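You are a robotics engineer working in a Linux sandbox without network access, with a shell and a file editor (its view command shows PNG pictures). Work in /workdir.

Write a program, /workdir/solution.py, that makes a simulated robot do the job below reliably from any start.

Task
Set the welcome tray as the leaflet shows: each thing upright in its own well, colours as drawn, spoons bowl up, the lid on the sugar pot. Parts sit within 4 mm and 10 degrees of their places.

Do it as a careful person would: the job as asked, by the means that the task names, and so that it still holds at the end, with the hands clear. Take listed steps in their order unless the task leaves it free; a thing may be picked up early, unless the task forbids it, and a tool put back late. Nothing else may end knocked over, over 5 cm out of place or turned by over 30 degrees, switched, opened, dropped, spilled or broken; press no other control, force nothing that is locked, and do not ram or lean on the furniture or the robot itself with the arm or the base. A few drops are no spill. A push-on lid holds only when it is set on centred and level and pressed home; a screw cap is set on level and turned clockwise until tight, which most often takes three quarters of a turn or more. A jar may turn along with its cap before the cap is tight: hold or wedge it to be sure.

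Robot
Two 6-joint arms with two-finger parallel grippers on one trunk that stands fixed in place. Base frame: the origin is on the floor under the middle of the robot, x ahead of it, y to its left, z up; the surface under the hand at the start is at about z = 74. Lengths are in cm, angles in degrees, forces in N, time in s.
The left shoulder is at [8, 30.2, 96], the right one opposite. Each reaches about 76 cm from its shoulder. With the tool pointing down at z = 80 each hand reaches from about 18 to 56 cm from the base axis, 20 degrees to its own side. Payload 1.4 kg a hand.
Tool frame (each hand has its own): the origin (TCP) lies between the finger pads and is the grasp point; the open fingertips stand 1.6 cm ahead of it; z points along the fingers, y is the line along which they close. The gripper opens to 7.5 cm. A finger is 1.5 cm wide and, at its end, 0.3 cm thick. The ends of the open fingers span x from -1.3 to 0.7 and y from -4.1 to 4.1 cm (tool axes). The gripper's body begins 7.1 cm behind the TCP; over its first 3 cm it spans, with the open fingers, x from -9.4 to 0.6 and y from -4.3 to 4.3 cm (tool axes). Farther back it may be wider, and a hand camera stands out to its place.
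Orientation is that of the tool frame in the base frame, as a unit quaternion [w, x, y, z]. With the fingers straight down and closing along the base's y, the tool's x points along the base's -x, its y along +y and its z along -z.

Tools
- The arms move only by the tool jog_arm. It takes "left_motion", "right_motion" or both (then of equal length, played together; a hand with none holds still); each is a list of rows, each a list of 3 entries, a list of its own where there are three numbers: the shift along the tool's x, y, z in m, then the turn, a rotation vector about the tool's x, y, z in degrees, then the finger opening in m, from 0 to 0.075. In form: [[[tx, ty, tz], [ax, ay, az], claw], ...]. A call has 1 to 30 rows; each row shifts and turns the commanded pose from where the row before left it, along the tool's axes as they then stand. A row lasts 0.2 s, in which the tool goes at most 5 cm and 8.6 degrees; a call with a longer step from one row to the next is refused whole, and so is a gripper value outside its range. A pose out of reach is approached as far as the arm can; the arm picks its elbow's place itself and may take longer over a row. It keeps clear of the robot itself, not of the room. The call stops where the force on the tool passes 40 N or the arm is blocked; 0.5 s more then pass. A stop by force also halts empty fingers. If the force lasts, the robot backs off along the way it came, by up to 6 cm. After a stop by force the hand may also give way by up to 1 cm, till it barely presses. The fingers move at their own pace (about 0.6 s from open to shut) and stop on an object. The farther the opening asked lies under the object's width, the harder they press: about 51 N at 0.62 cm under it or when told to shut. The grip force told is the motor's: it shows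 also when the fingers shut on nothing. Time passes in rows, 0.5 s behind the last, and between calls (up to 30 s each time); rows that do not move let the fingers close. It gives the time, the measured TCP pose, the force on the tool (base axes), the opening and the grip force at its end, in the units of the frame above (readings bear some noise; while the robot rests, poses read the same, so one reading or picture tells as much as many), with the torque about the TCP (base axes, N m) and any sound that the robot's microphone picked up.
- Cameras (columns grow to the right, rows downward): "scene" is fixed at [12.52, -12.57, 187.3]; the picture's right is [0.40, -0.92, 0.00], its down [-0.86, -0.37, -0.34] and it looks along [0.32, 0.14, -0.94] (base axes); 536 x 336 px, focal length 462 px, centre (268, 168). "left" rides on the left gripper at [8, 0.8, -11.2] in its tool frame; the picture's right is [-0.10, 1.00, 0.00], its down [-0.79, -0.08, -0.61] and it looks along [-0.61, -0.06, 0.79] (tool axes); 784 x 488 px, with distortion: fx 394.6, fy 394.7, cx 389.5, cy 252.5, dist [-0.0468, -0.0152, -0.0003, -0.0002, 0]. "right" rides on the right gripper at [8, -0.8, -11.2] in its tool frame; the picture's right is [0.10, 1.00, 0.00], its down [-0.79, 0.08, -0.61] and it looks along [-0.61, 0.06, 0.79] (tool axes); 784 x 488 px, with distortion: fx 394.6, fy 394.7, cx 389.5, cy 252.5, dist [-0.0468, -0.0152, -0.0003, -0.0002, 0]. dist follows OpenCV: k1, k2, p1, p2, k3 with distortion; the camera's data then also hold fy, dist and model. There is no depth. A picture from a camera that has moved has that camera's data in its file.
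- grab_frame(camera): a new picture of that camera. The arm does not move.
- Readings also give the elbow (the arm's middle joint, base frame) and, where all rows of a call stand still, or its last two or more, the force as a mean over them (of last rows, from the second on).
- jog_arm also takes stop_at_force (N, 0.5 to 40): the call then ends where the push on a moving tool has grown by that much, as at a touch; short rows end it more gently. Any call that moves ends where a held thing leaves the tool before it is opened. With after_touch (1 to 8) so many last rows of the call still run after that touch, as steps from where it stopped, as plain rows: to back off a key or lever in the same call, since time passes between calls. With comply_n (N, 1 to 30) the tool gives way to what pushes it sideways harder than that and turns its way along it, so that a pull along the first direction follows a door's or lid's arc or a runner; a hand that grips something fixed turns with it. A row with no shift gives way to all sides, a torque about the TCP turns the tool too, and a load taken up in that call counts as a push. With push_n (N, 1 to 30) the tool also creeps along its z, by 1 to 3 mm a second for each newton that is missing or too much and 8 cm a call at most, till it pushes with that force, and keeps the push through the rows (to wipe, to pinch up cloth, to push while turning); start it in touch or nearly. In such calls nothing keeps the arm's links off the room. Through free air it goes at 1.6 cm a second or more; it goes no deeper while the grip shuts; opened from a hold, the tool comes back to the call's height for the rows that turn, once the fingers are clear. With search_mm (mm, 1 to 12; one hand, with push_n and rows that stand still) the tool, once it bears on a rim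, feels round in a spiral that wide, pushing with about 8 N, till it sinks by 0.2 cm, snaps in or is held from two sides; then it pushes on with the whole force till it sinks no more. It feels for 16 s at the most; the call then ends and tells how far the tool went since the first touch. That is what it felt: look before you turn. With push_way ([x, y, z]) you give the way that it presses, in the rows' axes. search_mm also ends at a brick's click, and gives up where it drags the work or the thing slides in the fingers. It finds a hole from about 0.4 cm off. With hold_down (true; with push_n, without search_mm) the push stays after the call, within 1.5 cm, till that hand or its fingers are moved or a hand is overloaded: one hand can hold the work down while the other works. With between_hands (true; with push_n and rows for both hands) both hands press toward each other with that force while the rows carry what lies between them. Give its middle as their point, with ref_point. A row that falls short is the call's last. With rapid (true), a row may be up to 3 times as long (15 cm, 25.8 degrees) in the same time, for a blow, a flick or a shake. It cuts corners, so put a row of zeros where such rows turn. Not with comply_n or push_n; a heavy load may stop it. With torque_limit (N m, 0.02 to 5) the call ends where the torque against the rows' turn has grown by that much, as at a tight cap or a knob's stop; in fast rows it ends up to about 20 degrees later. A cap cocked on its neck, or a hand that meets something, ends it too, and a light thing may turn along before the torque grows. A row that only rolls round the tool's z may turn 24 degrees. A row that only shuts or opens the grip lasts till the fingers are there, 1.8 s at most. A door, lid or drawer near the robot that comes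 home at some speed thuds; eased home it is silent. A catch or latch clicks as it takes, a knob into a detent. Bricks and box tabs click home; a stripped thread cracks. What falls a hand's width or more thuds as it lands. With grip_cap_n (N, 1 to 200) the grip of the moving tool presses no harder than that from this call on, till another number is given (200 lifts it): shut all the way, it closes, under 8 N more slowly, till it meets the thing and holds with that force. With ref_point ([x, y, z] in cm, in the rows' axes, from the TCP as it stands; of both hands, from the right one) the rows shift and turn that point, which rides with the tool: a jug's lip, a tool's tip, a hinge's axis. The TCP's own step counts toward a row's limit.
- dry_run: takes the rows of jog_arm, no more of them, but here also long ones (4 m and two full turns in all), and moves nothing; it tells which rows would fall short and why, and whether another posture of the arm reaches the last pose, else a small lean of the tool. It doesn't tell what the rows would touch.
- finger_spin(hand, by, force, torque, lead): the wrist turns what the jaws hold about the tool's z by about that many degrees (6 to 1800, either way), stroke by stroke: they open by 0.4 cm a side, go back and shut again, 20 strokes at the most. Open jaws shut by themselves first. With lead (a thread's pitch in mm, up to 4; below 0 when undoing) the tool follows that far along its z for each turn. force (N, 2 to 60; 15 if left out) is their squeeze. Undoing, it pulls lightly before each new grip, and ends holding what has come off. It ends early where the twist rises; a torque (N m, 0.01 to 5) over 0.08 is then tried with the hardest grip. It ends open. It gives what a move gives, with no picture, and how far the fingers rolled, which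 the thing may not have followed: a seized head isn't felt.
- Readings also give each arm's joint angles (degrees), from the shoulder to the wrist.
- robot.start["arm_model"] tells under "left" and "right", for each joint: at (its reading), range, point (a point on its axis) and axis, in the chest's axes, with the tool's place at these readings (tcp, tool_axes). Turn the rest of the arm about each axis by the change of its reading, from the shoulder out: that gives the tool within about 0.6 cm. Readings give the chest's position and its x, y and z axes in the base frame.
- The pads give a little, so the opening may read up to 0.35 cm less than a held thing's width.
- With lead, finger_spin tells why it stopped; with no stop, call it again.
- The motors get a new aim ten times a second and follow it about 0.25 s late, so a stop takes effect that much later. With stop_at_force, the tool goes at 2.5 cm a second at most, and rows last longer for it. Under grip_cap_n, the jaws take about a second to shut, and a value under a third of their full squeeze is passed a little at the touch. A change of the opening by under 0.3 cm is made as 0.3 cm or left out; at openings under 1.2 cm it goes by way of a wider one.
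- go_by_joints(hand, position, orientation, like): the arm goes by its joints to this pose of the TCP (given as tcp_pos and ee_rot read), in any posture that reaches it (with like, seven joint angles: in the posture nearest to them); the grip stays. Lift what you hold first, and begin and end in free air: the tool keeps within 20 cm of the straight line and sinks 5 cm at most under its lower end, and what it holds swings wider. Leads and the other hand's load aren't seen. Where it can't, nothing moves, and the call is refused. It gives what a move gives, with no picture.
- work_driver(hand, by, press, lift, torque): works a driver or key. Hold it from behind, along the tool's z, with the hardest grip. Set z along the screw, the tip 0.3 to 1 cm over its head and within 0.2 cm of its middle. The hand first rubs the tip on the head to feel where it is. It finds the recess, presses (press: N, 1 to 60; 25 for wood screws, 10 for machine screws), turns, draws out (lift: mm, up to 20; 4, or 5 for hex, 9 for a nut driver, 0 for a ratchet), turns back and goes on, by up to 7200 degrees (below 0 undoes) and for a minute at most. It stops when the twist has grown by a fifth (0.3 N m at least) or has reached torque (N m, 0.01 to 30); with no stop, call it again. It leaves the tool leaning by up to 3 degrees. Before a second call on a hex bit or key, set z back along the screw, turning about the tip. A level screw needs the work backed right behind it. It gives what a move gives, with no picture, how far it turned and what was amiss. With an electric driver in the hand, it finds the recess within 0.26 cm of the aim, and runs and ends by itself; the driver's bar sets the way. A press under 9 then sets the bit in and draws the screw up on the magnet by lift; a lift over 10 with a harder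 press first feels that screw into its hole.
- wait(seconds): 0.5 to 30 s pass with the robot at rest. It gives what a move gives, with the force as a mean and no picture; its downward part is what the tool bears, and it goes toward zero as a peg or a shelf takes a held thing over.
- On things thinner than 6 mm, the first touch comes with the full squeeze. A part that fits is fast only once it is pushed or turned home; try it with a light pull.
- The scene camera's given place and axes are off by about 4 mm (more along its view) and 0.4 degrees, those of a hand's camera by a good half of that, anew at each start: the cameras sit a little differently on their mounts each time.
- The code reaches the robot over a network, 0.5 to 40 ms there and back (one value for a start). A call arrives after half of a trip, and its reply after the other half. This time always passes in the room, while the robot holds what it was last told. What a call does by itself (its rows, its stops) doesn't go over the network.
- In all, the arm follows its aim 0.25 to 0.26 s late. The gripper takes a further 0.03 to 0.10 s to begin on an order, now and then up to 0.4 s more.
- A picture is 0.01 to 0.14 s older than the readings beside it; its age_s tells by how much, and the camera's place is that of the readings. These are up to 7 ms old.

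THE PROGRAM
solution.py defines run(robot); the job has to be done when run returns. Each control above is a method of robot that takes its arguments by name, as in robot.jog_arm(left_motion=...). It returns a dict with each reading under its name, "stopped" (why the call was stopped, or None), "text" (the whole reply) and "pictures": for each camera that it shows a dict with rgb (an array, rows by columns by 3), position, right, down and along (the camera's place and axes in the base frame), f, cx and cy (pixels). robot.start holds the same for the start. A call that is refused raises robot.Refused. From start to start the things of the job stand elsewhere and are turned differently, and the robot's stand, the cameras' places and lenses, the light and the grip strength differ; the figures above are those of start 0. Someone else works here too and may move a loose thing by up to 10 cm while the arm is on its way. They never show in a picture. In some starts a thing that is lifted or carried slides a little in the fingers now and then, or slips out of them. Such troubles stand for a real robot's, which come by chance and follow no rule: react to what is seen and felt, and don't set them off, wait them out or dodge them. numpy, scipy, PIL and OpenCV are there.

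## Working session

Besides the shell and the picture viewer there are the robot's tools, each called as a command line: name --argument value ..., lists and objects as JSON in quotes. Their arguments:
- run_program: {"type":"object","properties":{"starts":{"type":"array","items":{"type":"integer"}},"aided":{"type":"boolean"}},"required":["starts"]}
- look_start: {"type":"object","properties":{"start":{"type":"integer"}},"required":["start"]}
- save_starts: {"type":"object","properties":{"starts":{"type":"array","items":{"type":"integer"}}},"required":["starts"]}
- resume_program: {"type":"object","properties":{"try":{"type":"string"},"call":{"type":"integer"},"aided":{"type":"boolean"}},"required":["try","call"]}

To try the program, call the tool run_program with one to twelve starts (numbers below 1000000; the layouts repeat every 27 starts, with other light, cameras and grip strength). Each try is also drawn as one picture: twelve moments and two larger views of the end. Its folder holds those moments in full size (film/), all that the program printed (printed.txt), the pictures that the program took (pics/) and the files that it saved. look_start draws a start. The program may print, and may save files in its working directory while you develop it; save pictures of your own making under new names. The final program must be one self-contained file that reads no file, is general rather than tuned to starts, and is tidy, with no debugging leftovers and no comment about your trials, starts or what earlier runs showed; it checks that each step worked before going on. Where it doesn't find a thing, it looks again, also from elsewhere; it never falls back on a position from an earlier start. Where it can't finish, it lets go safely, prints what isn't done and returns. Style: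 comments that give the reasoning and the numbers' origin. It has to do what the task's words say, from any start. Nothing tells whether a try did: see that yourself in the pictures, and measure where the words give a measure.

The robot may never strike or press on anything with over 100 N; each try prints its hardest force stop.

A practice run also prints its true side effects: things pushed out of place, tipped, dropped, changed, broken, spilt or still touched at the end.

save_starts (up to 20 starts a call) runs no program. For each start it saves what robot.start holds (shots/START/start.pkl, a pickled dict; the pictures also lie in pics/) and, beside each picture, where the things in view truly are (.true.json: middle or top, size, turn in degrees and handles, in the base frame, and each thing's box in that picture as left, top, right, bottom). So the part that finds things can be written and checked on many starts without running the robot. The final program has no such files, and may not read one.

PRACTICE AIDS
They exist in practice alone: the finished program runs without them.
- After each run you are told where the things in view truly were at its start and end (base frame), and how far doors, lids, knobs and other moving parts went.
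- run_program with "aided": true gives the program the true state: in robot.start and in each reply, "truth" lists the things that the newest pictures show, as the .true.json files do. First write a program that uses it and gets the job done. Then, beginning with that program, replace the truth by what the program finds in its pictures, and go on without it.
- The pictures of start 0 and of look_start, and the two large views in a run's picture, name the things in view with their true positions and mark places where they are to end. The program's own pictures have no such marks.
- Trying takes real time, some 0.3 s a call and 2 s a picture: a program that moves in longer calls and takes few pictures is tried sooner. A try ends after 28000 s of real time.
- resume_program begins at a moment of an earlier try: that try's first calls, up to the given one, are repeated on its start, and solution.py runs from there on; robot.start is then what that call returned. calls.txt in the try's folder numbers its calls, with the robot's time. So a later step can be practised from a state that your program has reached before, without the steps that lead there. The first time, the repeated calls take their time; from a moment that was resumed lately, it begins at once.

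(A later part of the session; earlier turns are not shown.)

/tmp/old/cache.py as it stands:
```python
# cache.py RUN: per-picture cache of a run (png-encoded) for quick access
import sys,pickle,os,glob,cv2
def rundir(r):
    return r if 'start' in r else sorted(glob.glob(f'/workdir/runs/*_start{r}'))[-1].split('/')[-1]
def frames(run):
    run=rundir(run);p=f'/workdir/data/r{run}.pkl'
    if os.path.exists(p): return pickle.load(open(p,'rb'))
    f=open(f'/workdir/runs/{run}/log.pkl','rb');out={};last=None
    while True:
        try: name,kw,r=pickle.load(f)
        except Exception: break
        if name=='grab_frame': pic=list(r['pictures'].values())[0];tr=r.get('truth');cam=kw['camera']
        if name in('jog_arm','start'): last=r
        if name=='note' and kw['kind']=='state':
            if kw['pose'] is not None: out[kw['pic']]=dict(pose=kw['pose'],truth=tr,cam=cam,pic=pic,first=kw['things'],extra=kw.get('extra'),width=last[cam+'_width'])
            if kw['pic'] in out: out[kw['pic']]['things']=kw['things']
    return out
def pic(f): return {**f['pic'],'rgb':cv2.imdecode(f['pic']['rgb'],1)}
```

```bash
cd /workdir; cat src/60_job.py
```

```text
# ------------------------------------------------------------------------------------- the job

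PRESS = 0.5             # how far the aim leads when setting down: about 2.5 N
PINCH = 9.0             # N; a grip so light that the card can turn into line with it


class Job:
    def __init__(self, robot):
        self.robot, self.rng = robot, np.random.default_rng(0)
        # Till the tray is found, it is taken to stand in the middle of where it may.
        self.arms = [Arm(robot, name, shift(-48, 12)) for name in ("right", "left")]
        self.arms[0].other, self.arms[1].other = self.arms[::-1]
        self.things = []
        self.last_seen = None               # where a thing went missing, till it has been looked for

    # ---- what is known

    @property
    def missing(self):
        names = [sort_of(step) for step in STEPS]
        for thing in self.things:
            names.remove(thing.name)
        return names

    @property
    def undone(self):
        return [step for step in STEPS if not self.placed(step)]

    def placed(self, step):
        """The thing that fulfils a step.  A cup's well is round, so its handle needs a check of its own."""
        return next((t for t in self.things if t.seat == step and (t.name != "cup" or angle_between(t.pose[:3, 0], -X) < 9)), None)

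    def at_rest(self, *without):
        return [t for t in self.things if t not in without and all(t is not arm.load for arm in self.arms)]

    def blockers(self, *without):
        return FIXED + [b for thing in self.at_rest(*without) for b in thing.blockers()]

    def room(self, *without, blind=False):
        """What the hands must keep clear of.  `blind` allows for the tallest thing at any spot."""
        prisms = [prism(*PLATFORM[:2], PLATFORM[2] + 1.5, self.arms[0].base), prism(*MAT, MAT_Z), prism(*TRAY, TRAY_Z),
                  prism(*RACK, RACK_Z), prism(*CLOTHS)]
        prisms += [p for thing in self.at_rest(*without) for p in thing.prisms()]
        return Obstacles(prisms + [prism(*TABLE, 87.0)] * blind)

    def lose(self, thing):
        self.things.remove(thing)
        self.last_seen = thing.centre

    # ---- travelling

    def go(self, arm, joints, room):
        path = route(arm, arm.joints, joints, room, arm.balls())
        if path is None or not arm.allows(path):
            return False
        arm.follow(path)
        return True

    def park(self, arm):
        """Off to the arm's own side, out of the other's way and of the pictures; if the other bars the way, it goes first."""
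        for mover, column in itertools.product((arm, arm.other, arm), ([50, 27, 27, 80, 0, 0], [60, 32, 30, 70, 0, 0])):
            if not (arm.parked or mover.parked):
                joints = from_column(column) * (SIDE[mover.name], 1, 1, 1, 1, 1)
                mover.parked = self.go(mover, joints, self.room(blind=bool(self.missing)))
        if not arm.parked:
            raise Trouble(f"the {arm.name} arm finds no way to its side")

    # ---- looking

    def perches(self, arm, count):
        """Random postures high over everything, and the camera's poses in them."""
        column = self.rng.uniform([-85, 14, 14, 55, -40, -112], [35, 51, 36, 120, 40, 112], (4 * count, 6))
        joints = from_column(column * (SIDE[arm.name], 1, 1, 1, 1, 1))
        joints = joints[arm.slack(joints) > 3]
        joints = joints[self.room(blind=True).clearance(arm.pose_at(joints), hand_balls(FULLY_OPEN)[::3]) > 1.9][:count]
        return joints, arm.pose_at(joints) @ arm.mount

    def outlooks(self, arm, points):
        """Postures to look from, their cameras' places, and how well each shows each point."""
        joints, cameras = self.perches(arm, 1200)
        rays = points - cameras[:, None, :3, 3]
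        free = arm.lens.free_mask(arm.mount, FULLY_OPEN, margin=22)
        quality = lookup(free, arm.lens.project(rays @ cameras[:, :3, :3])).astype(float)
        # Far and flat views count for less, and those over the platform's edge for nothing.
        quality *= np.minimum(36 / np.linalg.norm(rays, axis=-1), 1) ** 2 * np.clip((62 - angle_between(rays, -Z)) / 22, 0, 1)
        crossing = apply(inv(arm.base), points + rays / rays[..., 2:] * (PLATFORM[2] - points[:, 2:]))
        return joints, cameras[:, :3, 3], quality * (crossing[..., 0] > PLATFORM[0][1] + 1)

    def perch(self, arm, joints, merit):
        """Goes to the posture of most merit that can be reached; gives its number, or None."""
        arm.opening = FULLY_OPEN
        return next((k for k in np.argsort(-merit)[:40] if merit[k] > 0 and self.go(arm, joints[k], self.room(blind=True))), None)

    def look_from(self, arm, joints, merit):
        k = self.perch(arm, joints, merit)
        if k is None:
            raise Trouble(f"the {arm.name} arm finds no way to look")
        return k, arm.look(self.blockers())

    def calibrate(self, arm):
        """Views of the whole tray from very different postures bring out the joints' errors."""
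        joints, _, quality = self.outlooks(arm, grid(np.arange(-10.0, 11, 2.5), np.arange(-17.5, 18, 2.5), [TRAY_Z]))
        shows, views = quality.mean(1), []
        apart = np.full(len(joints), 150.0)
        while arm.calibration.sightings < 4:
            if len(views) == 12:
                raise Trouble(f"the {arm.name} camera does not make out the tray")
            k, view = self.look_from(arm, joints, shows ** 2 * apart)
            apart = np.minimum(apart, np.linalg.norm((joints - joints[k]) * (1, 1, 1, 1, 1.5, 0.5), axis=1))
            views.append(view)
        return views

    def cover(self, arm, points, need, most):
        """Looks till each point has been seen as often as `need` says, which it counts down."""
        joints, eyes, quality = self.outlooks(arm, points)
        views = []
        while len(views) < most:
            gain = np.minimum(quality, need).sum(1)
            if gain.max() < 0.012 * len(points):
                break
            self.park(arm.other)
            k, view = self.look_from(arm, joints, gain / (1 + abs(joints - arm.joints).max(1) / 400))
            need -= np.minimum(quality[k], need)
            quality *= np.clip(np.linalg.norm(eyes - eyes[k], axis=1) / 12, 0, 1)[:, None]
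            views.append(view)
        return views

    def watch(self, centre, radius, most):
        """Views of a round part of the table from several sides; the nearer arm takes the first ones."""
        points = grid(*[np.arange(low, high, 2.5) for low, high in TABLE], [TRAY_Z])
        distance = np.linalg.norm(points[:, :2] - centre[:2], axis=1)
        points = points[distance < distance.min() + radius]
        need, views = np.full(len(points), 2.5), []
        for arm in sorted(self.arms, key=lambda a: np.linalg.norm(a.calibration.foot[:2, 3] - centre[:2])):
            if need.mean() > 0.6:
                views += self.cover(arm, points, need, most)
        return views

    def locate_tray(self):
        """Finds the tray in the scene camera's picture; if need be with the arms out of the way."""
        picture = self.robot.start["pictures"]["scene"]
        for _ in range(3):
            base = find_tray(picture)
            if base is not None:
                for arm in self.arms:
                    arm.calibration = Calibration(base @ arm.foot_in_base)
                return
            for arm in self.arms:
                self.park(arm)
            picture = self.robot.grab_frame(camera="scene")["pictures"]["scene"]
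        raise Trouble("the tray is not in sight")

    def survey(self):
        """Calibrates both arms and finds all the things."""
        points = grid(*[np.arange(low, high, 3) for low, high in TABLE], [TRAY_Z])
        points = points[~inside(points, TRAY, -1) & (points[:, 0] < MAT[0][1] + 1)]
        views = []
        for arm in self.arms:
            self.park(arm.other)
            own = points[points[:, 1] * SIDE[arm.name] > -3]
            new = self.calibrate(arm) + self.cover(arm, own, np.full(len(own), 2.0), 9)
            arm.find_fingers(new)
            for view in new:
                arm.realign(view, self.blockers())
            views += new
        self.things = [Thing(sort_of(slot), SEATS[slot][0], slot) for slot in SLOTS]
        for thing in self.at_rest():
            self.confirm(thing, views)
        self.things += find_things(self.missing, views, self.things, self.rng)
        if self.missing:
            self.search()

    def search(self):
        """Looks for the missing things: round the spot where one went missing, then everywhere."""
        areas = [(self.last_seen, 15, 4)] * (self.last_seen is not None) + [(np.zeros(2), 100, 9)]
        views = []
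        for area in areas:
            views += self.watch(*area)
            for thing in self.at_rest():
                if not thing.seat:
                    self.confirm(thing, views)
            self.things += find_things(self.missing, views, self.things, self.rng)
            self.last_seen = None
            if not self.missing:
                return

    def confirm(self, thing, views):
        """Measures a thing anew.  True if it is there, False if it is gone, None if the views can't tell."""
        # The lid hides most of the pot, and vouches for it.
        if thing.seat == "pot" and self.placed("lid"):
            return None
        under = self.placed("pot") if thing.seat == "lid" else None
        others = [b for other in self.at_rest(thing, under) if np.linalg.norm(other.centre - thing.centre) < 25 for b in other.blockers()]
        views = best_views([view.without(others) for view in views], thing.centre, 0.7 * thing.kind.size, 4, 0.45)
        if not views:
            return None
        blockers = self.blockers(thing)
        seen = reconsider(examine(thing.name, thing.pose, views, blockers, 0.7, known=True), views, blockers)
        # Glossy things mirror their surroundings, so a good outline is enough; a fair one needs the colours too.
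        if seen.share + max(seen.colour, seen.colour / 4) > 0.6 and seen.share > 0.3:
            thing.pose, thing.seat = seen.pose, seen.seat
            return True
        if seen.share + seen.colour < (0.1 if thing.seat else 0.35) and seen.shown > 0.3 * thing.kind.size ** 2:
            self.lose(thing)
            return False
        return None

    def review(self, thing, views):
        """Whether a thing is seen where the hand is going; raises Trouble if it or a neighbour is gone."""
        near = [other for other in self.at_rest(thing) if not other.seat and np.linalg.norm(other.centre - thing.centre) < 12]
        found = {other: self.confirm(other, views) for other in [thing] + near}
        for other, there in found.items():
            if there is False:
                raise Trouble(f"the {other.name} is not where it was")
        return found[thing]

    def call_witness(self, arm):
        """Brings the other arm's camera to where it sees the held thing from a second side, if it can.

        The hand's own camera rides with the thing, so it tells little about its distance and its swivel.
        """
        other = arm.other
        other.opening = FULLY_OPEN
        points = apply(arm.tool @ arm.hold, arm.load.kind.points[:30])
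        centre = points.mean(0)
        joints, cameras = self.perches(other, 6000)
        free = other.lens.free_mask(other.mount, FULLY_OPEN, margin=15)

        def framed(spots):
            return lookup(free, other.lens.project((spots - cameras[:, None, :3, 3]) @ cameras[:, :3, :3])).mean(1)

        # The thing has to be in the picture now and once it is down, and so should be some landmarks.
        rays = centre - cameras[:, :3, 3]
        parallax = np.linalg.norm(np.cross(unit(rays), unit(centre - (arm.tool @ arm.mount)[:3, 3])), axis=1)
        area = np.maximum(-unit(rays) @ (arm.tool @ arm.hold)[:3, :3] @ arm.load.kind.areas.T, 0).sum(1)
        merit = (framed(np.r_[points, points - 3.5 * Z]) ** 8 * np.clip(framed(LANDMARKS[::20, :3]), 0.05, 0.3) * area
                 * (parallax / np.maximum(np.linalg.norm(rays, axis=1), 25)) ** 2)
        merit[np.argsort(-merit)[500:]] = 0
        # The working arm needs room to rise, too.
        work = np.array([arm.raised(arm.joints, height) for height in (-4, 0, 4, 8)])
        busy, likely = np.vstack([arm.bulk(q) for q in work[1::2]]), np.nonzero(merit)[0]
        blockers = [(PLATE, arm.base, 0.8)] + arm.fingers() + [b for b in self.blockers() if np.linalg.norm(b[1][:2, 3] - centre[:2]) < 14]
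        for k, gap in zip(likely, other.apart(joints[likely], work)):
            eye = cameras[k, :3, 3]
            hidden = (np.linalg.norm(np.cross(busy[:, None, :3] - eye, unit(points - eye)), axis=-1) < busy[:, 3:]).any(0)
            for solid, pose, grow in blockers if gap > 3 else ():
                hidden |= solid.hides(pose, eye, points, grow)
            merit[k] *= (gap > 3) * max(0.8 - hidden.mean(), 0) ** 2
        self.perch(other, joints, merit)

    def look_on(self):
        """Views by the arms that are at work."""
        return [arm.look(self.blockers()) for arm in self.arms if not arm.parked]

    def view_load(self, arm):
        """Views in which the fingers are not masked out, and all that may hide the thing between them."""
        views = [view.without([]) for view in self.look_on()]
        for view in views:
            view.free = view.with_fingers
        return views, self.blockers() + arm.fingers() + arm.other.fingers()

    def check_load(self, arm):
        """Looks, and measures how the thing lies between the fingers; gives whether it has slid."""
        views, blockers = self.view_load(arm)
        thing, tool, before = arm.load, arm.tool, arm.hold
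        axes = np.kron(np.eye(2), tool[:3, :3])

        def fit(hold, slide, swivel):
            """The pads fix the thing across them; it may slide between them and swivel about their axis."""
            carry = lever(apply(tool @ hold, thing.kind.middle) - apply(tool, PAD)) @ axes
            doubt = carry @ spread((slide, 0.05, slide), (1, swivel, 1)) @ carry.T
            pose, _, share = fit_outline(thing.kind, tool @ hold, doubt, views, blockers, 0.5)
            return share, inv(tool) @ pose

        def slid(slides, swivels, hinge=0):
            x, z, swivel = grid(slides, slides, swivels).T
            return shift(PAD[0] + x, 0, PAD[2] + z) @ turn(X, hinge) @ turn(Y, swivel) @ shift(*-PAD) @ before

        def bordered(holds):
            pinched = (holds @ shift(z=10.5))[:, 2, 3] < FINGER[0, 0] + 0.1
            return holds[np.argmax(pinched * border_contrast(tool @ holds, views[arm is self.arms[0]]))]

        # The outline is easily mistaken for an edge inside it, such as that of a bright top.
        if thing.name == "card" and len(views) > 1:
            # A card that is pinched by its very top may hinge there, but that needs good evidence.
            fits = [fit(bordered(slid(np.arange(-1.2, 1.3, 0.15), np.arange(-10, 11), hinge)), 0.1, 1.5) for hinge in range(-4, 5, 2)]
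< truncated lines 289-379 >
...be looked at from elsewhere")
        return tool

    def pick(self, arm, thing, tool, grip):
        """Grips a thing and lifts it off."""
        up, clear = way_up(tool), headroom(tool, thing, 0.6)
        arm.opening = self.widest(tool, thing, grip["span"] + TAKE)
        for height in (clear, min(clear - 0.3, 0.8), 0):
            arm.glide(shift(*height * up) @ tool)
        for allowed in (0.12, 0.25, 0.4):
            if np.linalg.norm(between(tool, arm.tool)[:3]) > allowed:
                arm.glide(tool)
        if np.linalg.norm(between(tool, arm.tool)[:3]) > 0.6:
            self.lose(thing)
            raise Trouble(f"the fingers met something at the {thing.name}")
        gripping = arm.tool
        arm.shut(PINCH if thing.name == "card" else squeeze(thing))
        # The pads give by up to 0.35 cm; a card that stands askew between them keeps them apart.
        if not max(grip["width"] - 0.6, 0.04) < arm.width < grip["width"] + (0.9 if thing.name == "card" else 0.35):
            self.lose(thing)
            raise Trouble(f"the fingers shut at {arm.width:.1f} cm on the {thing.name}")
        # The fingers have centred the thing and squared it with their pads; the hand sinks a little while they shut.
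        planned = inv(grip["tool"])
        found = inv(gripping if thing.name == "card" else arm.tool) @ tool @ planned
        arm.hold = nudge(planned, between(planned, found) * (1, 0, 1, 0, 1, 0))
        arm.load, arm.gripped, thing.seat, thing.doubted = thing, grip["width"], None, False
        if thing.kind.stands:
            self.lift(arm, 3)
        else:
            self.draw_out(arm)

    def lift(self, arm, by):
        """Lifts the held thing straight up, and makes sure that it has come free."""
        target = shift(z=by) @ arm.tool
        arm.glide(target, touching=True)
        if arm.tool[2, 3] < target[2, 3] - 1:
            arm.relax()
            self.draw_out(arm)

    @staticmethod
    def draw_out(arm):
        """Lifts a thing out of a narrow slot.

        Slanting fingers wring its top toward the robot, which jams it like a drawer; so the wrist
        leans outward, by no more than it takes for the thing to come a little.  Between these
        pulls the lightly pinched card leans as far as the slot lets it.  Thus it is in line with
        the pads before it is free, and doesn't snap out of them.
        """
        joints, start, pull = arm.joints, arm.tool, 0.5

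        def haul(by, tilt):
            tool = arm.pose_at(arm.raised(joints, (to_column(arm.joints) - to_column(joints))[2] + by))
            arm.glide(swung(tool, tilt - tilt_of(tool)), touching=True)

        while arm.tool[2, 3] < start[2, 3] + 2.2:
            if pull > 3:
                arm.open(arm.gripped + TAKE)
                arm.glide(start, touching=True)
                raise Trouble(f"the {arm.load.name} is stuck")
            if arm.width > arm.gripped + 0.02:
                haul(0.3, tilt_of(arm.tool) - 2)
            settled = arm.tool
            for lead in np.arange(0, 11, 1.5):
                haul(pull, tilt_of(settled) + lead)
                if arm.tool[2, 3] > settled[2, 3] + 0.15:
                    break
            else:
                pull += 0.3
        arm.shut(squeeze(arm.load))

    def set_down(self, arm, target, depth):
        """Lowers the held thing to a pose that lies `depth` below a rim.

        True if it got there, False if it doesn't go in, None if it has slid in the fingers.
        """
        def off():
            return (arm.tool @ arm.hold)[:3, 3] - target[:3, 3]

        def bring(height, touching=False):
            arm.glide(shift(z=height) @ target @ inv(arm.hold), 0.6, touching)

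        def sink():
            """Goes down till the thing stalls, most gently at the rim and the floor; true if at the floor."""
            for _ in range(8):
                height = off()[2]
                bring(height - PRESS * (1 if min(height, abs(height - depth)) < 0.5 else 2), touching=True)
                if off()[2] > height - 0.15:
                    break
            return off()[2] < (depth / 2 if depth else 0.9)

        for attempt in range(5):
            if self.check_load(arm):
                return None
            for height in (1, 0.5, 0.25) if depth else (1,):
                bring(depth + height)
            bring(depth - PRESS, touching=True)
            down = sink()
            if depth and not down:
                arm.stir(0.35 + 0.05 * attempt)
                down = sink()
            if down and not depth:
                return True
            if down:
                self.check_load(arm)
                if np.linalg.norm(np.maximum(off(), (-np.inf, -np.inf, 0))) < 0.45 and angle_between((arm.tool @ arm.hold)[:3, 2], Z) < 8:
                    return True
            self.lift(arm, depth + 1.8 - off()[2])
        return False

    def slot_in(self, arm, seat, tilt):
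        """Brings the card into a slot, where the tool has that tilt in the end; answers as set_down does.

        The card leans with the tool, and one corner of its foot is the lowest.  That corner is
        pushed across the slot like a chisel, so that it digs in, and then along to the slot's end.
        The fingers open to a fork and push the card's top upright; it sinks by its own weight.
        """
        (home, depth), card, side = SEATS[seat], arm.load, SIDE[arm.name]
        corner = np.array([-0.1, 4.5 * side, 0])
        end = apply(home, corner * Y) + depth * Z
        # Leaning by three quarters of the tilt, the card needs no more reach than upright.
        attitude = turn(X, -6 * side) @ turn(Y, -0.75 * tilt) @ shift(*-corner)

        def bring(across, along, height, swing=0.0, touching=True):
            arm.glide(swung(shift(*end + (across, along * side, height)) @ attitude @ inv(arm.hold), swing), 0.3, touching)

        def off():
            return (apply(arm.tool @ arm.hold, corner) - end) * (1, side, 1)

        def press(across, along):
            """Presses the corner down till it stalls; gives its height."""
            for _ in range(4):
                height = off()[2]
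                bring(across, along, min(height, 0) - 0.6)
                if off()[2] > height - 0.2:
                    break
            return off()[2]

        def catch(most):
            """Lands the corner behind the slot and drags it across; true once it is in and at the slot's end."""
            for height in (0.8, 0.4):
                bring(0.35, -0.4, height, touching=False)
            top, start = press(0.35, -0.4), off()[0]
            # The wrist is so soft that the corner slides only when the hand has gone well ahead.
            for ahead in np.arange(-0.4, most, 0.2):
                bring(start - ahead, -0.4, top - 0.2, swing=-3)
                if press(min(off()[0], start), -0.4) < top - 0.17 or off()[0] < -0.6:
                    break
            # If it has stayed where it was, it may have landed in the slot; the slot's end will tell.
            # Pressed down, the corner is wedged; it slides along only once it has been eased up.
            for ease in (0.15, 0.25, 0.35):
                across, _, height = off()
                for lift in (0, ease):
                    bring(across, 1.2, height + lift)
                if off()[1] > 0.7 or press(across, 0.3) > max(top - 0.17, -0.3):
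                    break
                self.check_load(arm)
                if abs(off()[0]) > 0.5:
                    break
                if off()[1] > -0.2:
                    return True
            return False

        for attempt in range(8):
            bring(0.35, -0.4, 1.5, touching=False)
            if self.check_load(arm):
                return None
            if not catch(0.7 + 0.2 * attempt):
                self.lift(arm, 1.5 - off()[2])
                continue
            arm.relax()
            # The fingers go a little deeper over the card, however far it has slid out of them.
            arm.hold = arm.hold @ shift(z=apply(inv(arm.hold), FINGER[0, 0] * Z)[2] - CARD_PINCH + 1.1)
            arm.open(1.2)
            arm.glide(shift(z=0.3) @ askew(seat, 0.875 * tilt, 0.375 * tilt) @ inv(arm.hold), 0.5)
            # If it doesn't sink, 3.4 cm of the card stand askew between the fingers.
            arm.open(max(0.6 + 3.4 * np.tan(np.radians(tilt)), 1.5))
            for lean, height in ((0, 0.2), (-4, 0.1), (0, 0)):
                arm.glide(shift(z=height) @ askew(seat, tilt, lean) @ inv(arm.hold), 0.5)
            card.pose, card.seat = home, seat
            views, blockers = self.view_load(arm)
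            seen = examine("card", home, views, blockers, 0.9)
            if seen.seat and seen.share > 0.6:
                arm.hold = inv(arm.tool) @ seen.pose
                return True
            arm.shut(PINCH)
            arm.gripped, card.seat = 0.2, None
            self.draw_out(arm)
        return False

    def release(self, arm, least):
        """Opens the fingers and takes them up off the thing."""
        thing = arm.load
        thing.pose = arm.tool @ arm.hold
        arm.relax()
        arm.open(self.widest(arm.tool, thing, least))
        arm.load = None
        tool = arm.tool
        clear = headroom(tool, thing, 1.5)
        arm.glide(shift(*min(clear, 3) * way_up(tool)) @ tool)
        arm.rise(max(clear - 3, 0) + 2)

    def deliver(self, arm, plan, opening):
        """Sets the held thing down at the best place that takes it."""
        thing, failed = arm.load, set()
        for attempt in range(10):
            try:
                self.park(arm.other)
                targets = [t for t in plan.targets(arm, opening, self.room()) if t[2] not in failed]
                for target, joints, place in targets[:30]:
                    seat = plan.seats.get(place)
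                    depth = SEATS[seat][1] if seat else 0
                    if self.go(arm, arm.raised(joints, depth + 2), self.room()):
                        break
                else:
                    failed.update(t[2] for t in targets[:30])
                    continue
                try_to(self.call_witness, arm)
                if thing.name == "card" and seat:
                    arrived = self.slot_in(arm, seat, angle_between(target[:3, 2], Z))
                else:
                    arrived = self.set_down(arm, target, depth)
            except Trouble as trouble:
                if not arm.gripped:
                    raise
                print(trouble)
                arm.rise(3)
                arrived = False
            if arrived:
                thing.seat = seat
                self.release(arm, opening)
                self.confirm(thing, self.look_on())
                self.park(arm.other)
                return
            if arrived is False:
                print(f"the {thing.name} does not go down there")
                # A flat thing that is laid down can't be picked up again, so it is rather tried anew.
                if thing.kind.stands or attempt % 3 == 2:
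                    failed.add(place)
        raise Trouble(f"no way to set the {thing.name} down")

    def recover(self):
        """Brings the hands up and empty; what they still hold is first lowered till it rests on something."""
        upper, lower = sorted(self.arms, key=lambda arm: (bool(arm.load), -arm.tool[2, 3]))
        for action, arm in ((self.withdraw, upper), (self.park, upper), (self.ground, lower), (self.withdraw, lower)):
            try_to(action, arm)

    def ground(self, arm):
        for _ in range(30 if arm.load and arm.gripped else 0):
            height = arm.tool[2, 3]
            arm.glide(shift(z=-1) @ arm.tool, touching=True)
            if arm.tool[2, 3] > height - 0.3:
                break

    def withdraw(self, arm):
        if arm.load:
            arm.load.pose = arm.tool @ arm.hold
            self.lose(arm.load)
            arm.load = None
        if arm.opening == 0:
            arm.open(arm.width + 1.2)
        if arm.tool[2, 3] < 89:
            arm.rise(90 - arm.tool[2, 3])

    def advance(self, step, tried):
        """Makes one move toward a step; False if there is none to be made."""
        for plan in self.plans(step, tried):
            rows = self.first_move(plan)
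            if rows:
                arm, grip = self.arms[rows[0]["arm"]], plan.grips[rows[0]["grip"]]
                try:
                    tool = self.approach(arm, plan.thing, plan.poses[rows[0]["pose"]], grip)
                finally:
                    tried.append(rows[0])
                tried.append(rows[1])
                self.pick(arm, plan.thing, tool, grip)
                self.deliver(arm, plan, grip["span"] + RELEASE)
                return True
        return False

    def fulfil(self, step):
        """Works on a step till it is done, for twelve moves at most."""
        tried, searches = [], 0
        for _ in range(12):
            try:
                if self.last_seen is not None:
                    self.search()
                if self.placed(step):
                    return
                if not self.advance(step, tried):
                    print(f"{step}: nothing found that can be moved there")
                    if searches == 2:
                        return
                    searches += 1
                    # What seems out of reach may be mismeasured or mistaken.
                    for thing in [t for t in self.things if t.name == sort_of(step) and not t.seat]:
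                        self.lose(thing)
                    self.search()
            except Trouble as trouble:
                print(f"{step}: {trouble}")
                self.recover()

    def work(self):
        self.locate_tray()
        self.survey()
        for _ in range(3):
            for step in STEPS:
                if step != "lid" or self.placed("pot"):
                    self.fulfil(step)
            views = self.watch(np.zeros(2), 17, 4)
            for thing in self.at_rest():
                self.confirm(thing, views)
            if not self.undone:
                return


def squeeze(thing):
    """The grip's force: light cartons bear 20 N; the spoon and the card get twice that, lest they swivel."""
    return 20.0 if thing.kind.stands else 40.0


def headroom(tool, thing, gap):
    """How far the tool has to rise for its fingertips to clear a thing's top by a gap."""
    return apply(thing.pose, thing.kind.hull.corners)[:, 2].max() + gap - apply(tool, FINGER[0, 0] * Z)[2]


def try_to(action, *arguments):
    """Does something whose failure must not keep the rest from being done."""
    try:
        action(*arguments)
    except Trouble as trouble:
        print(trouble)


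def run(robot):
    job = Job(robot)
    try_to(job.work)
    job.recover()
    for arm in job.arms:
        try_to(job.park, arm)
    print("Not done: " + ", ".join(job.undone) if job.undone else "The tray is set.")
```

```bash
cd /workdir; sed -n 286,382p src/60_job.py
```

```text
        if thing.name == "card" and len(views) > 1:
            # A card that is pinched by its very top may hinge there, but that needs good evidence.
            fits = [fit(bordered(slid(np.arange(-1.2, 1.3, 0.15), np.arange(-10, 11), hinge)), 0.1, 1.5) for hinge in range(-4, 5, 2)]
            thing.share, hold = max(fits, key=lambda result: result[0] - abs(result[1][1, 3]) / 4)
        else:
            fits = [fit(before @ shift(z=up), *((0.2, 3) if len(views) > 1 else (0.04, 0.5))) for up in (0, 0.4, -0.4)]
            thing.share, hold = max(fits, key=lambda result: result[0] + 0.15 * (result is fits[0]))
        if thing.share < 0.8:
            holds = slid(np.arange(-1.5, 1.6, 0.5), np.arange(-42, 43, 7))
            likeliest = holds[np.argsort(-support(thing.kind, tool @ holds, views, 200)[0])[:4]]
            # A capsule may also have been mistaken end for end.
            flipped = [end_for_end(thing.kind, before)] * ("capsule" in thing.name)
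            share, other = max((fit(start, 0.4, 6) for start in [before, *likeliest, *flipped]), key=lambda result: result[0])
            if share > max(thing.share + 0.3 / len(views), 0.5):
                thing.share, hold = share, other
        if thing.share > 0.3:
            arm.hold = hold
        thing.pose = tool @ arm.hold
        change = between(shift(*-PAD) @ before, shift(*-PAD) @ arm.hold)
        return np.linalg.norm(change[:3]) > 0.7 or np.linalg.norm(change[3:]) > 6

    # ---- handling

    def plans(self, step, tried):
        """Plans for a step, the cheapest first; after them plans that clear a neighbour out of the way."""
        goal = SEATS[step][0].copy()
        if step == "lid":
            goal[:2, 3] = (goal[:2, 3] + self.placed("pot").pose[:2, 3]) / 2
        things = [t for t in self.things if t.name == sort_of(step) and not (t.seat in STEPS and t.seat != step)]
        in_the_well = [t for t in self.at_rest(self.placed("pot")) if np.linalg.norm(t.centre[:2] - goal[:2, 3]) < 3 and t.seat in (None, step)]
        if any(t in things for t in in_the_well):
            things = [t for t in things if t in in_the_well]
        elif in_the_well:
            yield self.clearing(in_the_well[0], in_the_well[0], tried)
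        yield from sorted((Plan(t, [goal], step, self.arms, self.room(t), tried) for t in things), key=lambda plan: plan.cost)
        for thing in things:
            near = sorted((t for t in self.at_rest(thing) if t.kind.stands and np.linalg.norm(t.centre - thing.centre) < 14),
                          key=lambda t: np.linalg.norm(t.centre - thing.centre) + 6 * bool(t.seat))[:5]
            for group in [[other] for other in near] + [near]:
                if np.isfinite(Plan(thing, [goal], step, self.arms, self.room(thing, *group), tried).cost):
                    yield from (self.clearing(other, thing, tried) for other in group)

    def clearing(self, other, thing, tried):
        """A plan that stands another thing well away from one that it hinders."""
        spots = [pose for pose in resting_places(other, self.room()) if pose[2, 2] > 0.9 and np.linalg.norm(pose[:3, 3] - thing.centre) > 13]
        return Plan(other, spots[:40], None, self.arms, self.room(other), tried)

    def first_move(self, plan):
        """The rows of the plan's best first move whose ends the arm is really allowed to reach, if any."""
        for _ in range(25):
            if not np.isfinite(plan.cost):
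                break
            take, leave = plan.first_move()
            arm = self.arms[take["arm"]]
            self.park(arm.other)
            for row in (take, leave):
                over = arm.raised(row["joints"], 6)
                path = route(arm, arm.joints, over, plan.room, hand_balls(plan.grips["span"][take["grip"]] + TAKE))
                if path is None or not arm.allows(np.vstack([path, np.linspace(over, row["joints"], 4)])):
                    plan.forbid(row)
                    break
            else:
                return take, leave
        return None

    def widest(self, tool, thing, least):
        """An opening for the fingers round a thing: up to 1 cm more than the least, where there is room."""
        openings = np.minimum(least + np.array([0, 0.35, 0.7, 1.0]), FULLY_OPEN)
        gaps = self.room(thing).clearance(np.array([tool] * 4), hand_balls(openings))
        return openings[gaps >= np.minimum((openings - least) / 2 + 0.4, gaps[0])].max()

    def approach(self, arm, thing, pose, grip):
        """Brings the open hand over a thing, measuring it on the way; gives the tool's pose for the grip."""
        tool, before = pose @ grip["tool"], thing.pose
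        arm.opening = self.widest(tool, thing, grip["span"] + TAKE)
        clear = headroom(tool, thing, 0.9)
        # The first look is from above the tallest thing, in case one has been moved here.
        views = []
        for height in (max(MAT_Z + 9 - tool[2, 3], clear) + 3, clear):
            if not self.go(arm, arm.raised(arm.solve(tool), height), self.room()):
                raise Trouble(f"no way to the {thing.name}")
            views.append(arm.look(self.blockers()))
            # The card is seen edge-on from here; its slot tells more than the picture.
            if thing.name == "card" and thing.seat:
                continue
            seen = self.review(thing, views)
            tool = thing.pose @ inv(before) @ pose @ grip["tool"]
            gap = self.room(thing).clearance(tool[None], hand_balls(grip["span"] + TAKE))[0]
            if arm.slack(arm.solve(tool)) < 0 or gap < 0.02 or np.linalg.norm(between(before, thing.pose)[3:]) > 15:
                raise Trouble(f"the {thing.name} needs another grip")
            if not (seen or thing.seat or thing.doubted or height > clear):
                thing.doubted = True
                self.confirm(thing, self.watch(thing.centre, 6, 3))
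                raise Trouble(f"the {thing.name} had to be looked at from elsewhere")
        return tool

    def pick(self, arm, thing, tool, grip):
```

```bash
cd /workdir; sed -n 1,324p src/50_arm.py
```

```text
# ------------------------------------------------------------------------------------- an arm

class Calibration:
    """Kalman filter for how an arm's true pose differs from what its motors read."""

    # Standard deviations beforehand, sized to the errors of some millimetres and 2 to 6 degrees.
    OFFSET, SAG, PLAY, FOOT, MOUNT, DRIFT = (slice(*s) for s in ((0, 6), (6, 12), (12, 18), (18, 24), (24, 30), (30, 36)))
    SIGMA = np.r_[1.2, 0.8, 0.8, 2.0, 2.0, 2.5,         # zero of each joint
                  0.01, 0.1, 0.1, 0.25, 0.25, 0.1,      # sag, in degrees per N m of the arm's weight
                  [0.07] * 6,                           # backlash
                  0.8, 0.8, 0.4, 0.5, 0.6, 0.6,         # the arm's foot against the tray
                  [0.25] * 3, [0.25] * 3,               # the camera on the hand
                  [0.04] * 3, [0.07] * 3]               # the rest, which changes with the posture

    def __init__(self, foot):
        self.nominal_foot = foot
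        self.state = np.zeros(len(self.SIGMA))
        self.doubt = np.diag(self.SIGMA ** 2)
        self.sightings = 0

    @property
    def foot(self):
        return nudge(self.nominal_foot, self.state[self.FOOT])

    @property
    def mount_error(self):
        return nudge(np.eye(4), self.state[self.MOUNT])

    @staticmethod
    def axes(frames):
        return np.stack([f[..., :3, k] for f, k in zip(frames, (2, 1, 1, 1, 2, 0))], -2)

    def weight_torques(self, frames):
        """Of the links' rough masses (kg) on each joint, in N m."""
        joints = np.stack([f[..., :3, 3] for f in frames[:6]], -2)
        hand = frames[5][..., :3, 3] + 6 * frames[5][..., :3, 0]
        loads = (((joints[..., 1, :] + joints[..., 2, :]) / 2, 1.5, 2), ((joints[..., 2, :] + joints[..., 3, :]) / 2, 1.0, 3),
                 (joints[..., 4, :], 0.5, 4), (hand, 1.0, 6))
        moment = sum(np.cross(at[..., None, :] - joints, -0.0981 * mass * Z) * (np.arange(6) < borne_by)[:, None]
                     for at, mass, borne_by in loads)
        return (moment * self.axes(frames)).sum(-1)

    def joint_error(self, q, play=0.0):
        s = self.state
        return s[self.OFFSET] + s[self.SAG] * self.weight_torques(forward(q)) + s[self.PLAY] * play

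    def predict(self, q, play, mount):
        """The camera's pose at the joint readings q, and its derivative by the state."""
        frames = [self.foot @ f for f in forward(q + self.joint_error(q, play))]
        tool = frames[6]
        camera = nudge(tool @ self.mount_error @ mount, self.state[self.DRIFT])
        eye = camera[:3, 3]
        joints = np.array([np.r_[np.cross(axis, eye - f[:3, 3]) * np.radians(1), axis]
                           for f, axis in zip(frames, self.axes(frames))]).T
        return camera, np.hstack([joints, joints * self.weight_torques(frames), joints * play, lever(eye - self.foot[:3, 3]),
                                  lever(eye - tool[:3, 3]) @ np.kron(np.eye(2), tool[:3, :3]), np.eye(6)])

    def moved(self, by):
        """What was learnt about the drift fades over some 30 degrees of joint travel."""
        keep = np.ones(len(self.state))
        keep[self.DRIFT] = np.exp(-np.linalg.norm(by) / 30)
        self.state *= keep
        self.doubt = self.doubt * np.outer(keep, keep) + np.diag(self.SIGMA ** 2 * (1 - keep ** 2))

    def learn(self, slope, step, information):
        """Takes in a fit that moved the camera by `step` from the prediction."""
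        # No picture is trusted beyond 0.2 mm and 0.04 degrees; the first ones less, as the
        # derivatives are still taken some degrees away from the truth.
        floor = spread(0.02, 0.04) * (100 if self.sightings < 2 else 1)
        before = slope @ self.doubt @ slope.T
        pull = (information + inv(before)) @ step
        gain = self.doubt @ slope.T @ inv(np.eye(6) + information @ (before + floor))
        self.state = self.state + gain @ pull
        self.doubt = self.doubt - gain @ information @ slope @ self.doubt
        self.doubt = (self.doubt + self.doubt.T) / 2
        self.sightings += 1


# Friction leaves each joint about so many degrees short of its aim.
LAG = np.array([0.06, 0.33, 0.1, 0.14, 0.16, 0.08])


class Arm:
    """One arm.  `joints`, `tool` and all targets are true values; only `read` and `aim` are the motors'."""

    def __init__(self, robot, name, base):
        self.robot, self.name = robot, name
        self.foot_in_base = shift(6, 30 * SIDE[name], 96)
        self.calibration = Calibration(base @ self.foot_in_base)
        self.play = np.zeros(6)
        self.reply = robot.start
        self.read = self.aim = self.to_joints(self.reading())
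        self.dragged = self.aim             # where friction alone would have left the joints
        self.width = self.opening = min(robot.start[name + "_width"], FULLY_OPEN)
        picture = robot.start["pictures"][name]
        self.lens = Lens(picture)
        self.given_mount = inv(self.reading()) @ camera_pose(picture)
        self.mount = self.given_mount       # the camera's true pose on the fingers' frame
        self.mat_rgb = None
        self.load = None                    # the thing in the hand
        self.hold = None                    # its pose in the tool's frame
        self.gripped = 0.0                  # the opening at which it is held; 0 once it has slipped out
        self.parked = False
        self.other = None                   # the other arm

    def reading(self):
        w, x, y, z = self.reply[self.name + "_ee_rot"]
        m = shift(*self.reply[self.name + "_tcp_pos"])
        m[:3, :3] = Rotation.from_quat([x, y, z, w]).as_matrix()
        return m

    def to_joints(self, tool_in_base):
        return inverse(inv(self.foot_in_base) @ tool_in_base)

    def note(self, read):
        """Takes a new joint reading.  Backlash changes sides within 0.3 degrees of travel."""
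        if np.isfinite(read).all():
            self.play = np.clip(self.play + (read - self.read) / 0.3, -1, 1)
            self.calibration.moved(read - self.read)
            self.read = read

    @property
    def base(self):
        """The pose of the robot's base, midway between where the two arms' calibrations put it."""
        own, other = (arm.calibration.foot @ inv(arm.foot_in_base) for arm in (self, self.other))
        return nudge(own, between(own, other) / 2)

    @property
    def flange(self):
        """From the end of the kinematic chain to the fingers' frame."""
        return self.calibration.mount_error @ self.given_mount @ inv(self.mount)

    @property
    def tool(self):
        return self.calibration.predict(self.read, self.play, self.given_mount)[0] @ inv(self.mount)

    @property
    def joints(self):
        return self.read + self.calibration.joint_error(self.read, self.play)

    def pose_at(self, q):
        return self.calibration.foot @ forward(q)[6] @ self.flange

    def solve(self, tools):
        return inverse(inv(self.calibration.foot) @ tools @ inv(self.flange))

    @property
    def stops(self):
        """The joints' lowest and highest angles; the true ones and the readings both have to keep within the ranges."""
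        offset = self.calibration.state[Calibration.OFFSET]
        return JOINT_LOW + np.maximum(offset, 0), JOINT_HIGH + np.minimum(offset, 0)

    def slack(self, q):
        """Degrees to the nearest joint stop; -inf beyond reach."""
        low, high = self.stops
        return np.nan_to_num(np.minimum(q - low, high - q).min(-1), nan=-np.inf)

    def within_reach(self, column):
        """Joint angles for column coordinates; the wrist is drawn in and tilted where it has to be."""
        low, high = self.stops
        column, reach = np.array(column), np.hypot(*to_column(low + 1)[1:3])
        column[..., 1] = np.minimum(column[..., 1], np.sqrt(np.maximum(reach ** 2 - column[..., 2] ** 2, 0)))
        q = from_column(column)
        q[..., 3] = np.clip(q[..., 3], low[3] + 1, high[3] - 1)
        return q

    def raised(self, q, by):
        return self.within_reach(to_column(q) + (0, 0, by, 0, 0, 0))

    def for_motors(self, q):
        return q - self.calibration.joint_error(q, self.play)

    def rows(self, aims):
        tools = forward(np.vstack([self.aim, aims]))[6]
        steps = inv(tools[:-1]) @ tools[1:]
        spins = Rotation.from_matrix(steps[:, :3, :3]).as_rotvec(degrees=True)
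        return {self.name + "_motion": [[(s[:3, 3] / 100).tolist(), r.tolist(), self.opening / 100]
                                        for s, r in zip(steps, spins)]}

    def send(self, aims, **options):
        """Plays motor aims, one a row; raises Trouble if the arm was stopped or has lost its load."""
        self.parked, aims = False, np.array(aims)
        for _ in range(12):
            try:
                self.reply = self.robot.jog_arm(**self.rows(aims[:30]), **options)
            except self.robot.Refused as refusal:
                raise Trouble(f"the {self.name} arm refuses: {refusal}") from refusal
            self.width, stopped = self.reply[self.name + "_width"], self.reply["stopped"] or ""
            self.dragged = functools.reduce(lambda q, aim: np.clip(q, aim - LAG, aim + LAG), aims[:30], self.read)
            self.note(self.to_joints(self.reading()))
            self.aim = self.read if stopped else aims[:30][-1]
            # The robot also says so when a thing only shifts, as the card does when it snaps into line.
            gone = "left the tool" in stopped
            least = 0.04 if self.gripped < 1 else self.gripped - 0.6 if gone else 0.3
            if self.gripped and self.width < least:
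                self.gripped = 0.0
                raise Trouble(f"the {self.load.name} slipped out of the fingers")
            if gone:
                aims = self.paced(aims[np.linalg.norm(aims - self.read, axis=1).argmin():], 1.0)
            elif stopped:
                raise Trouble(f"the {self.name} arm {stopped}")
            elif not len(aims := aims[30:]):
                return
        raise Trouble(f"the {self.name} arm keeps stopping")

    def trim(self, most):
        """After a move through free air, half of the miss is put down to sag and drift, which last."""
        miss = np.clip(between(*forward([self.dragged, self.read])[6]), -most, most)
        aim = inverse(nudge(forward(self.aim)[6], miss - np.clip(miss / 2, -0.25, 0.25)))
        self.aim = aim if np.isfinite(aim).all() else self.aim

    def paced(self, aims, pace):
        """Rows along a dense path of motor aims, of `pace` cm or 7.5 degrees at most.

        They start gently and end more gently still, so that the soft arm comes to rest without swinging.
        """
        aims = np.vstack([self.aim, aims])
        tools = forward(aims)[6]
        steps = inv(tools[:-1]) @ tools[1:]
        spin = np.degrees(Rotation.from_matrix(steps[:, :3, :3]).magnitude())
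        time = np.r_[0, np.cumsum(np.maximum(np.linalg.norm(steps[:, :3, 3], axis=1) / pace, spin / 7.5) + 1e-6)]
        for count in itertools.count(2):
            k = np.arange(count)
            ticks = np.cumsum(np.minimum(np.minimum((k + 1) / 2.5, ((count - k) / 3.5) ** 1.5), 1))
            if ticks[-1] >= time[-1]:
                ticks = np.r_[ticks / ticks[-1], 1] * time[-1]
                return np.stack([np.interp(ticks, time, column) for column in aims.T], 1)

    def follow(self, path, pace=4.0):
        """Travels along a dense path of joint angles."""
        self.send(self.paced(self.for_motors(path), pace))
        # Sag explains a centimetre; beyond that the controller has held the arm back.
        if np.linalg.norm(forward(self.aim)[6][:3, 3] - forward(self.read)[6][:3, 3]) > 2:
            self.aim = self.read
            raise Trouble(f"the {self.name} arm fell short")
        self.trim(np.inf)

    def rise(self, by):
        self.follow(np.linspace(self.joints, self.raised(self.joints, by), 8), 2.0)

    def travel_to(self, poses):
        """By how much the motors have to turn for the tool to go from where it is to these poses."""
        path = self.solve(np.array([self.tool, *poses]))
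        if self.slack(path[1:]).min() < -4 or not np.isfinite(path).all():
            raise Trouble(f"the {self.name} arm does not reach there")
        return self.for_motors(path[1:]) - self.for_motors(path[0])

    def glide(self, target, pace=1.2, touching=False):
        """Moves the tool straight to a pose near by, leading each joint by its lag.

        Against something in the way it presses with about 0.5 N for each millimetre left to go.
        """
        here, times = self.tool, np.linspace(0, 1, 7)[1:]
        path = self.read + self.travel_to([nudge(here, t * between(here, target)) for t in times])
        lead = LAG * np.clip((path[-1] - self.read) / 0.05, -1, 1)
        push = self.aim - np.clip(self.aim, self.read - LAG, self.read + LAG)
        self.send(self.paced(path + lead + np.outer(1 - times, push), pace))
        if not touching:
            self.trim(0.5)

    def stir(self, radius):
        """Circles about the present aim, so that a thing pressed on a rim finds the opening."""
        angles = np.radians(np.arange(0, 481, 40))
        radii = radius * np.minimum(np.minimum(angles, angles[::-1]) / 1.2, 1)
        self.send(self.aim + self.travel_to(shift(radii * np.cos(angles), radii * np.sin(angles)) @ self.tool))

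    def relax(self):
        """Takes off whatever push the arm exerts; friction keeps it where it is."""
        self.send(self.paced([self.read], 1.0))

    def open(self, opening, rows=2):
        self.opening, self.gripped = float(min(opening, FULLY_OPEN)), 0.0
        self.send([self.aim] * rows)

    def shut(self, force):
        self.opening = 0.0
        self.send([self.aim] * 4, grip_cap_n=force)

    def allows(self, path):
        """Whether the controller, which keeps the arm off the robot itself, would follow this path."""
        aims = self.paced(self.for_motors(path), 2.5)
        aims = aims[np.unique(np.linspace(0, len(aims) - 1, 30).round().astype(int))]
        try:
            return "fall short" not in self.robot.dry_run(**self.rows(aims))["text"]
        except self.robot.Refused:
            return False

    def off_platform(self, q, balls):
        """The room between the hand and the foot plate as the controller sees it, which goes by the readings."""
        points = apply(self.foot_in_base @ forward(self.for_motors(q))[6], balls[..., :3])
        return ((abs(points) - (PLATFORM[0][1], PLATFORM[1][1], PLATFORM[2])).max(-1) - balls[..., 3]).min(-1)

    def balls(self):
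        """Balls that cover the hand and what it holds."""
        balls = hand_balls(max(self.width, self.opening))
        if self.load:
            points = apply(self.hold, self.load.kind.bumpers)
            balls = np.vstack([balls, np.c_[points, np.zeros(len(points))]])
        return balls

    def body(self, q):
        """The centres, in the tray's frame, and the radii of balls that cover the arm and its load in postures."""
        joints = [(self.calibration.foot @ frame)[..., :3, 3] for frame in forward(q)[1:5]]
        links = [np.linspace(a, b, 7, axis=-2) for a, b in zip(joints, joints[1:])]
        hand = self.balls()
        return np.concatenate([*links, apply(self.pose_at(q), hand[:, :3])], -2), np.r_[[5.0] * 21, hand[:, 3] + 0.6]

    def bulk(self, q):
        """Those balls (x, y, z, radius) in one posture that hide more than the fingers do."""
        centres, radii = self.body(q)
        return np.c_[centres, radii][radii > 0.6]

    def apart(self, postures, others):
        """For each posture the least gap to the other arm in any of its postures."""
        (centres, radii), (far, sizes) = self.body(postures), self.other.body(others)
        return np.array([(cdist(own, far.reshape(-1, 3)) - radii[:, None] - np.tile(sizes, len(others))).min() for own in centres])

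    def fingers(self):
        """The fingers as blockers."""
        tool = self.tool
        return [(Solid(corners), tool, 0.08) for corners in finger_pieces(self.width)]
```

```bash
cd /workdir/dev; export OMP_NUM_THREADS=1; (timeout 550 python lk.py 19 > /tmp/l19.txt 2>&1 &) ; timeout 550 python lk.py 18 > /tmp/l18.txt 2>&1; sleep 5; cat /tmp/l19.txt /tmp/l18.txt
```

```text
51  right  moved 0.02  90/0.58 d0.10,0.12  118/0.76 d0.12,0.13
53  right  moved 0.01  57/0.39 d0.05,0.08  109/0.74 d0.15,0.09
55  right  moved 0.07  77/0.59 d0.06,0.10  96/0.73 d0.12,0.13
59  right  moved 0.02  35/0.28 d0.06,0.08  94/0.75 d0.12,0.25
63  right  moved 0.04  41/0.59 d0.01,0.06  48/0.70 d0.04,0.19
66  left  moved 0.02  26/0.49 d0.02,0.03  31/0.58 d0.06,0.08  50/0.86 d1.32,0.11
73  right  moved 0.05  56/0.47 d0.04,0.06  93/0.79 d0.07,0.24
93  right  moved 0.01  30/0.22 d0.02,0.02  90/0.64 d0.17,0.21
131  right  moved 0.04  37/0.55 d0.03,0.07  43/0.65 d0.06,0.13
136  right  moved 0.05  97/0.55 d0.05,0.06  119/0.68 d0.10,0.08
158  left  moved 0.00  0/0.00 d0.00,0.00  5/0.13 d0.05,0.07  45/0.94 d3.50,0.01
168  right  moved 0.06  91/0.59 d0.05,0.07  112/0.73 d0.10,0.17
170  right  moved 0.03  67/0.59 d0.03,0.03  80/0.70 d0.06,0.08
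174  right  moved 0.01  29/0.54 d0.00,0.00  29/0.54 d0.00,0.02  45/0.82 d0.95,0.08
175  right  moved 0.01  18/0.42 d0.01,0.02  19/0.43 d0.02,0.06  44/0.92 d0.67,0.33
182  left  moved 0.00  92/0.54 d0.04,0.06  93/0.55 d0.07,0.07  106/0.62 d0.58,0.15
183  left  moved 0.00  23/0.24 d0.01,0.01  31/0.32 d0.05,0.06  64/0.69 d0.58,0.12
184  right  moved 0.05  101/0.56 d0.04,0.09  117/0.64 d0.09,0.13
192  right  moved 0.05  161/0.60 d0.06,0.18  192/0.72 d0.09,0.30
194  right  moved 0.01  31/0.48 d0.01,0.03  61/0.92 d0.15,0.22
206  right  moved 0.04  52/0.56 d0.05,0.02  60/0.65 d0.10,0.04
207  left  moved 0.06  174/0.60 d0.04,0.10  203/0.70 d0.12,0.16
208  right  moved 0.03  25/0.42 d0.02,0.03  29/0.48 d0.07,0.08  41/0.67 d0.53,0.05
040_start18 cpu 31 [0.45 0.65 0.77 0.85]
```

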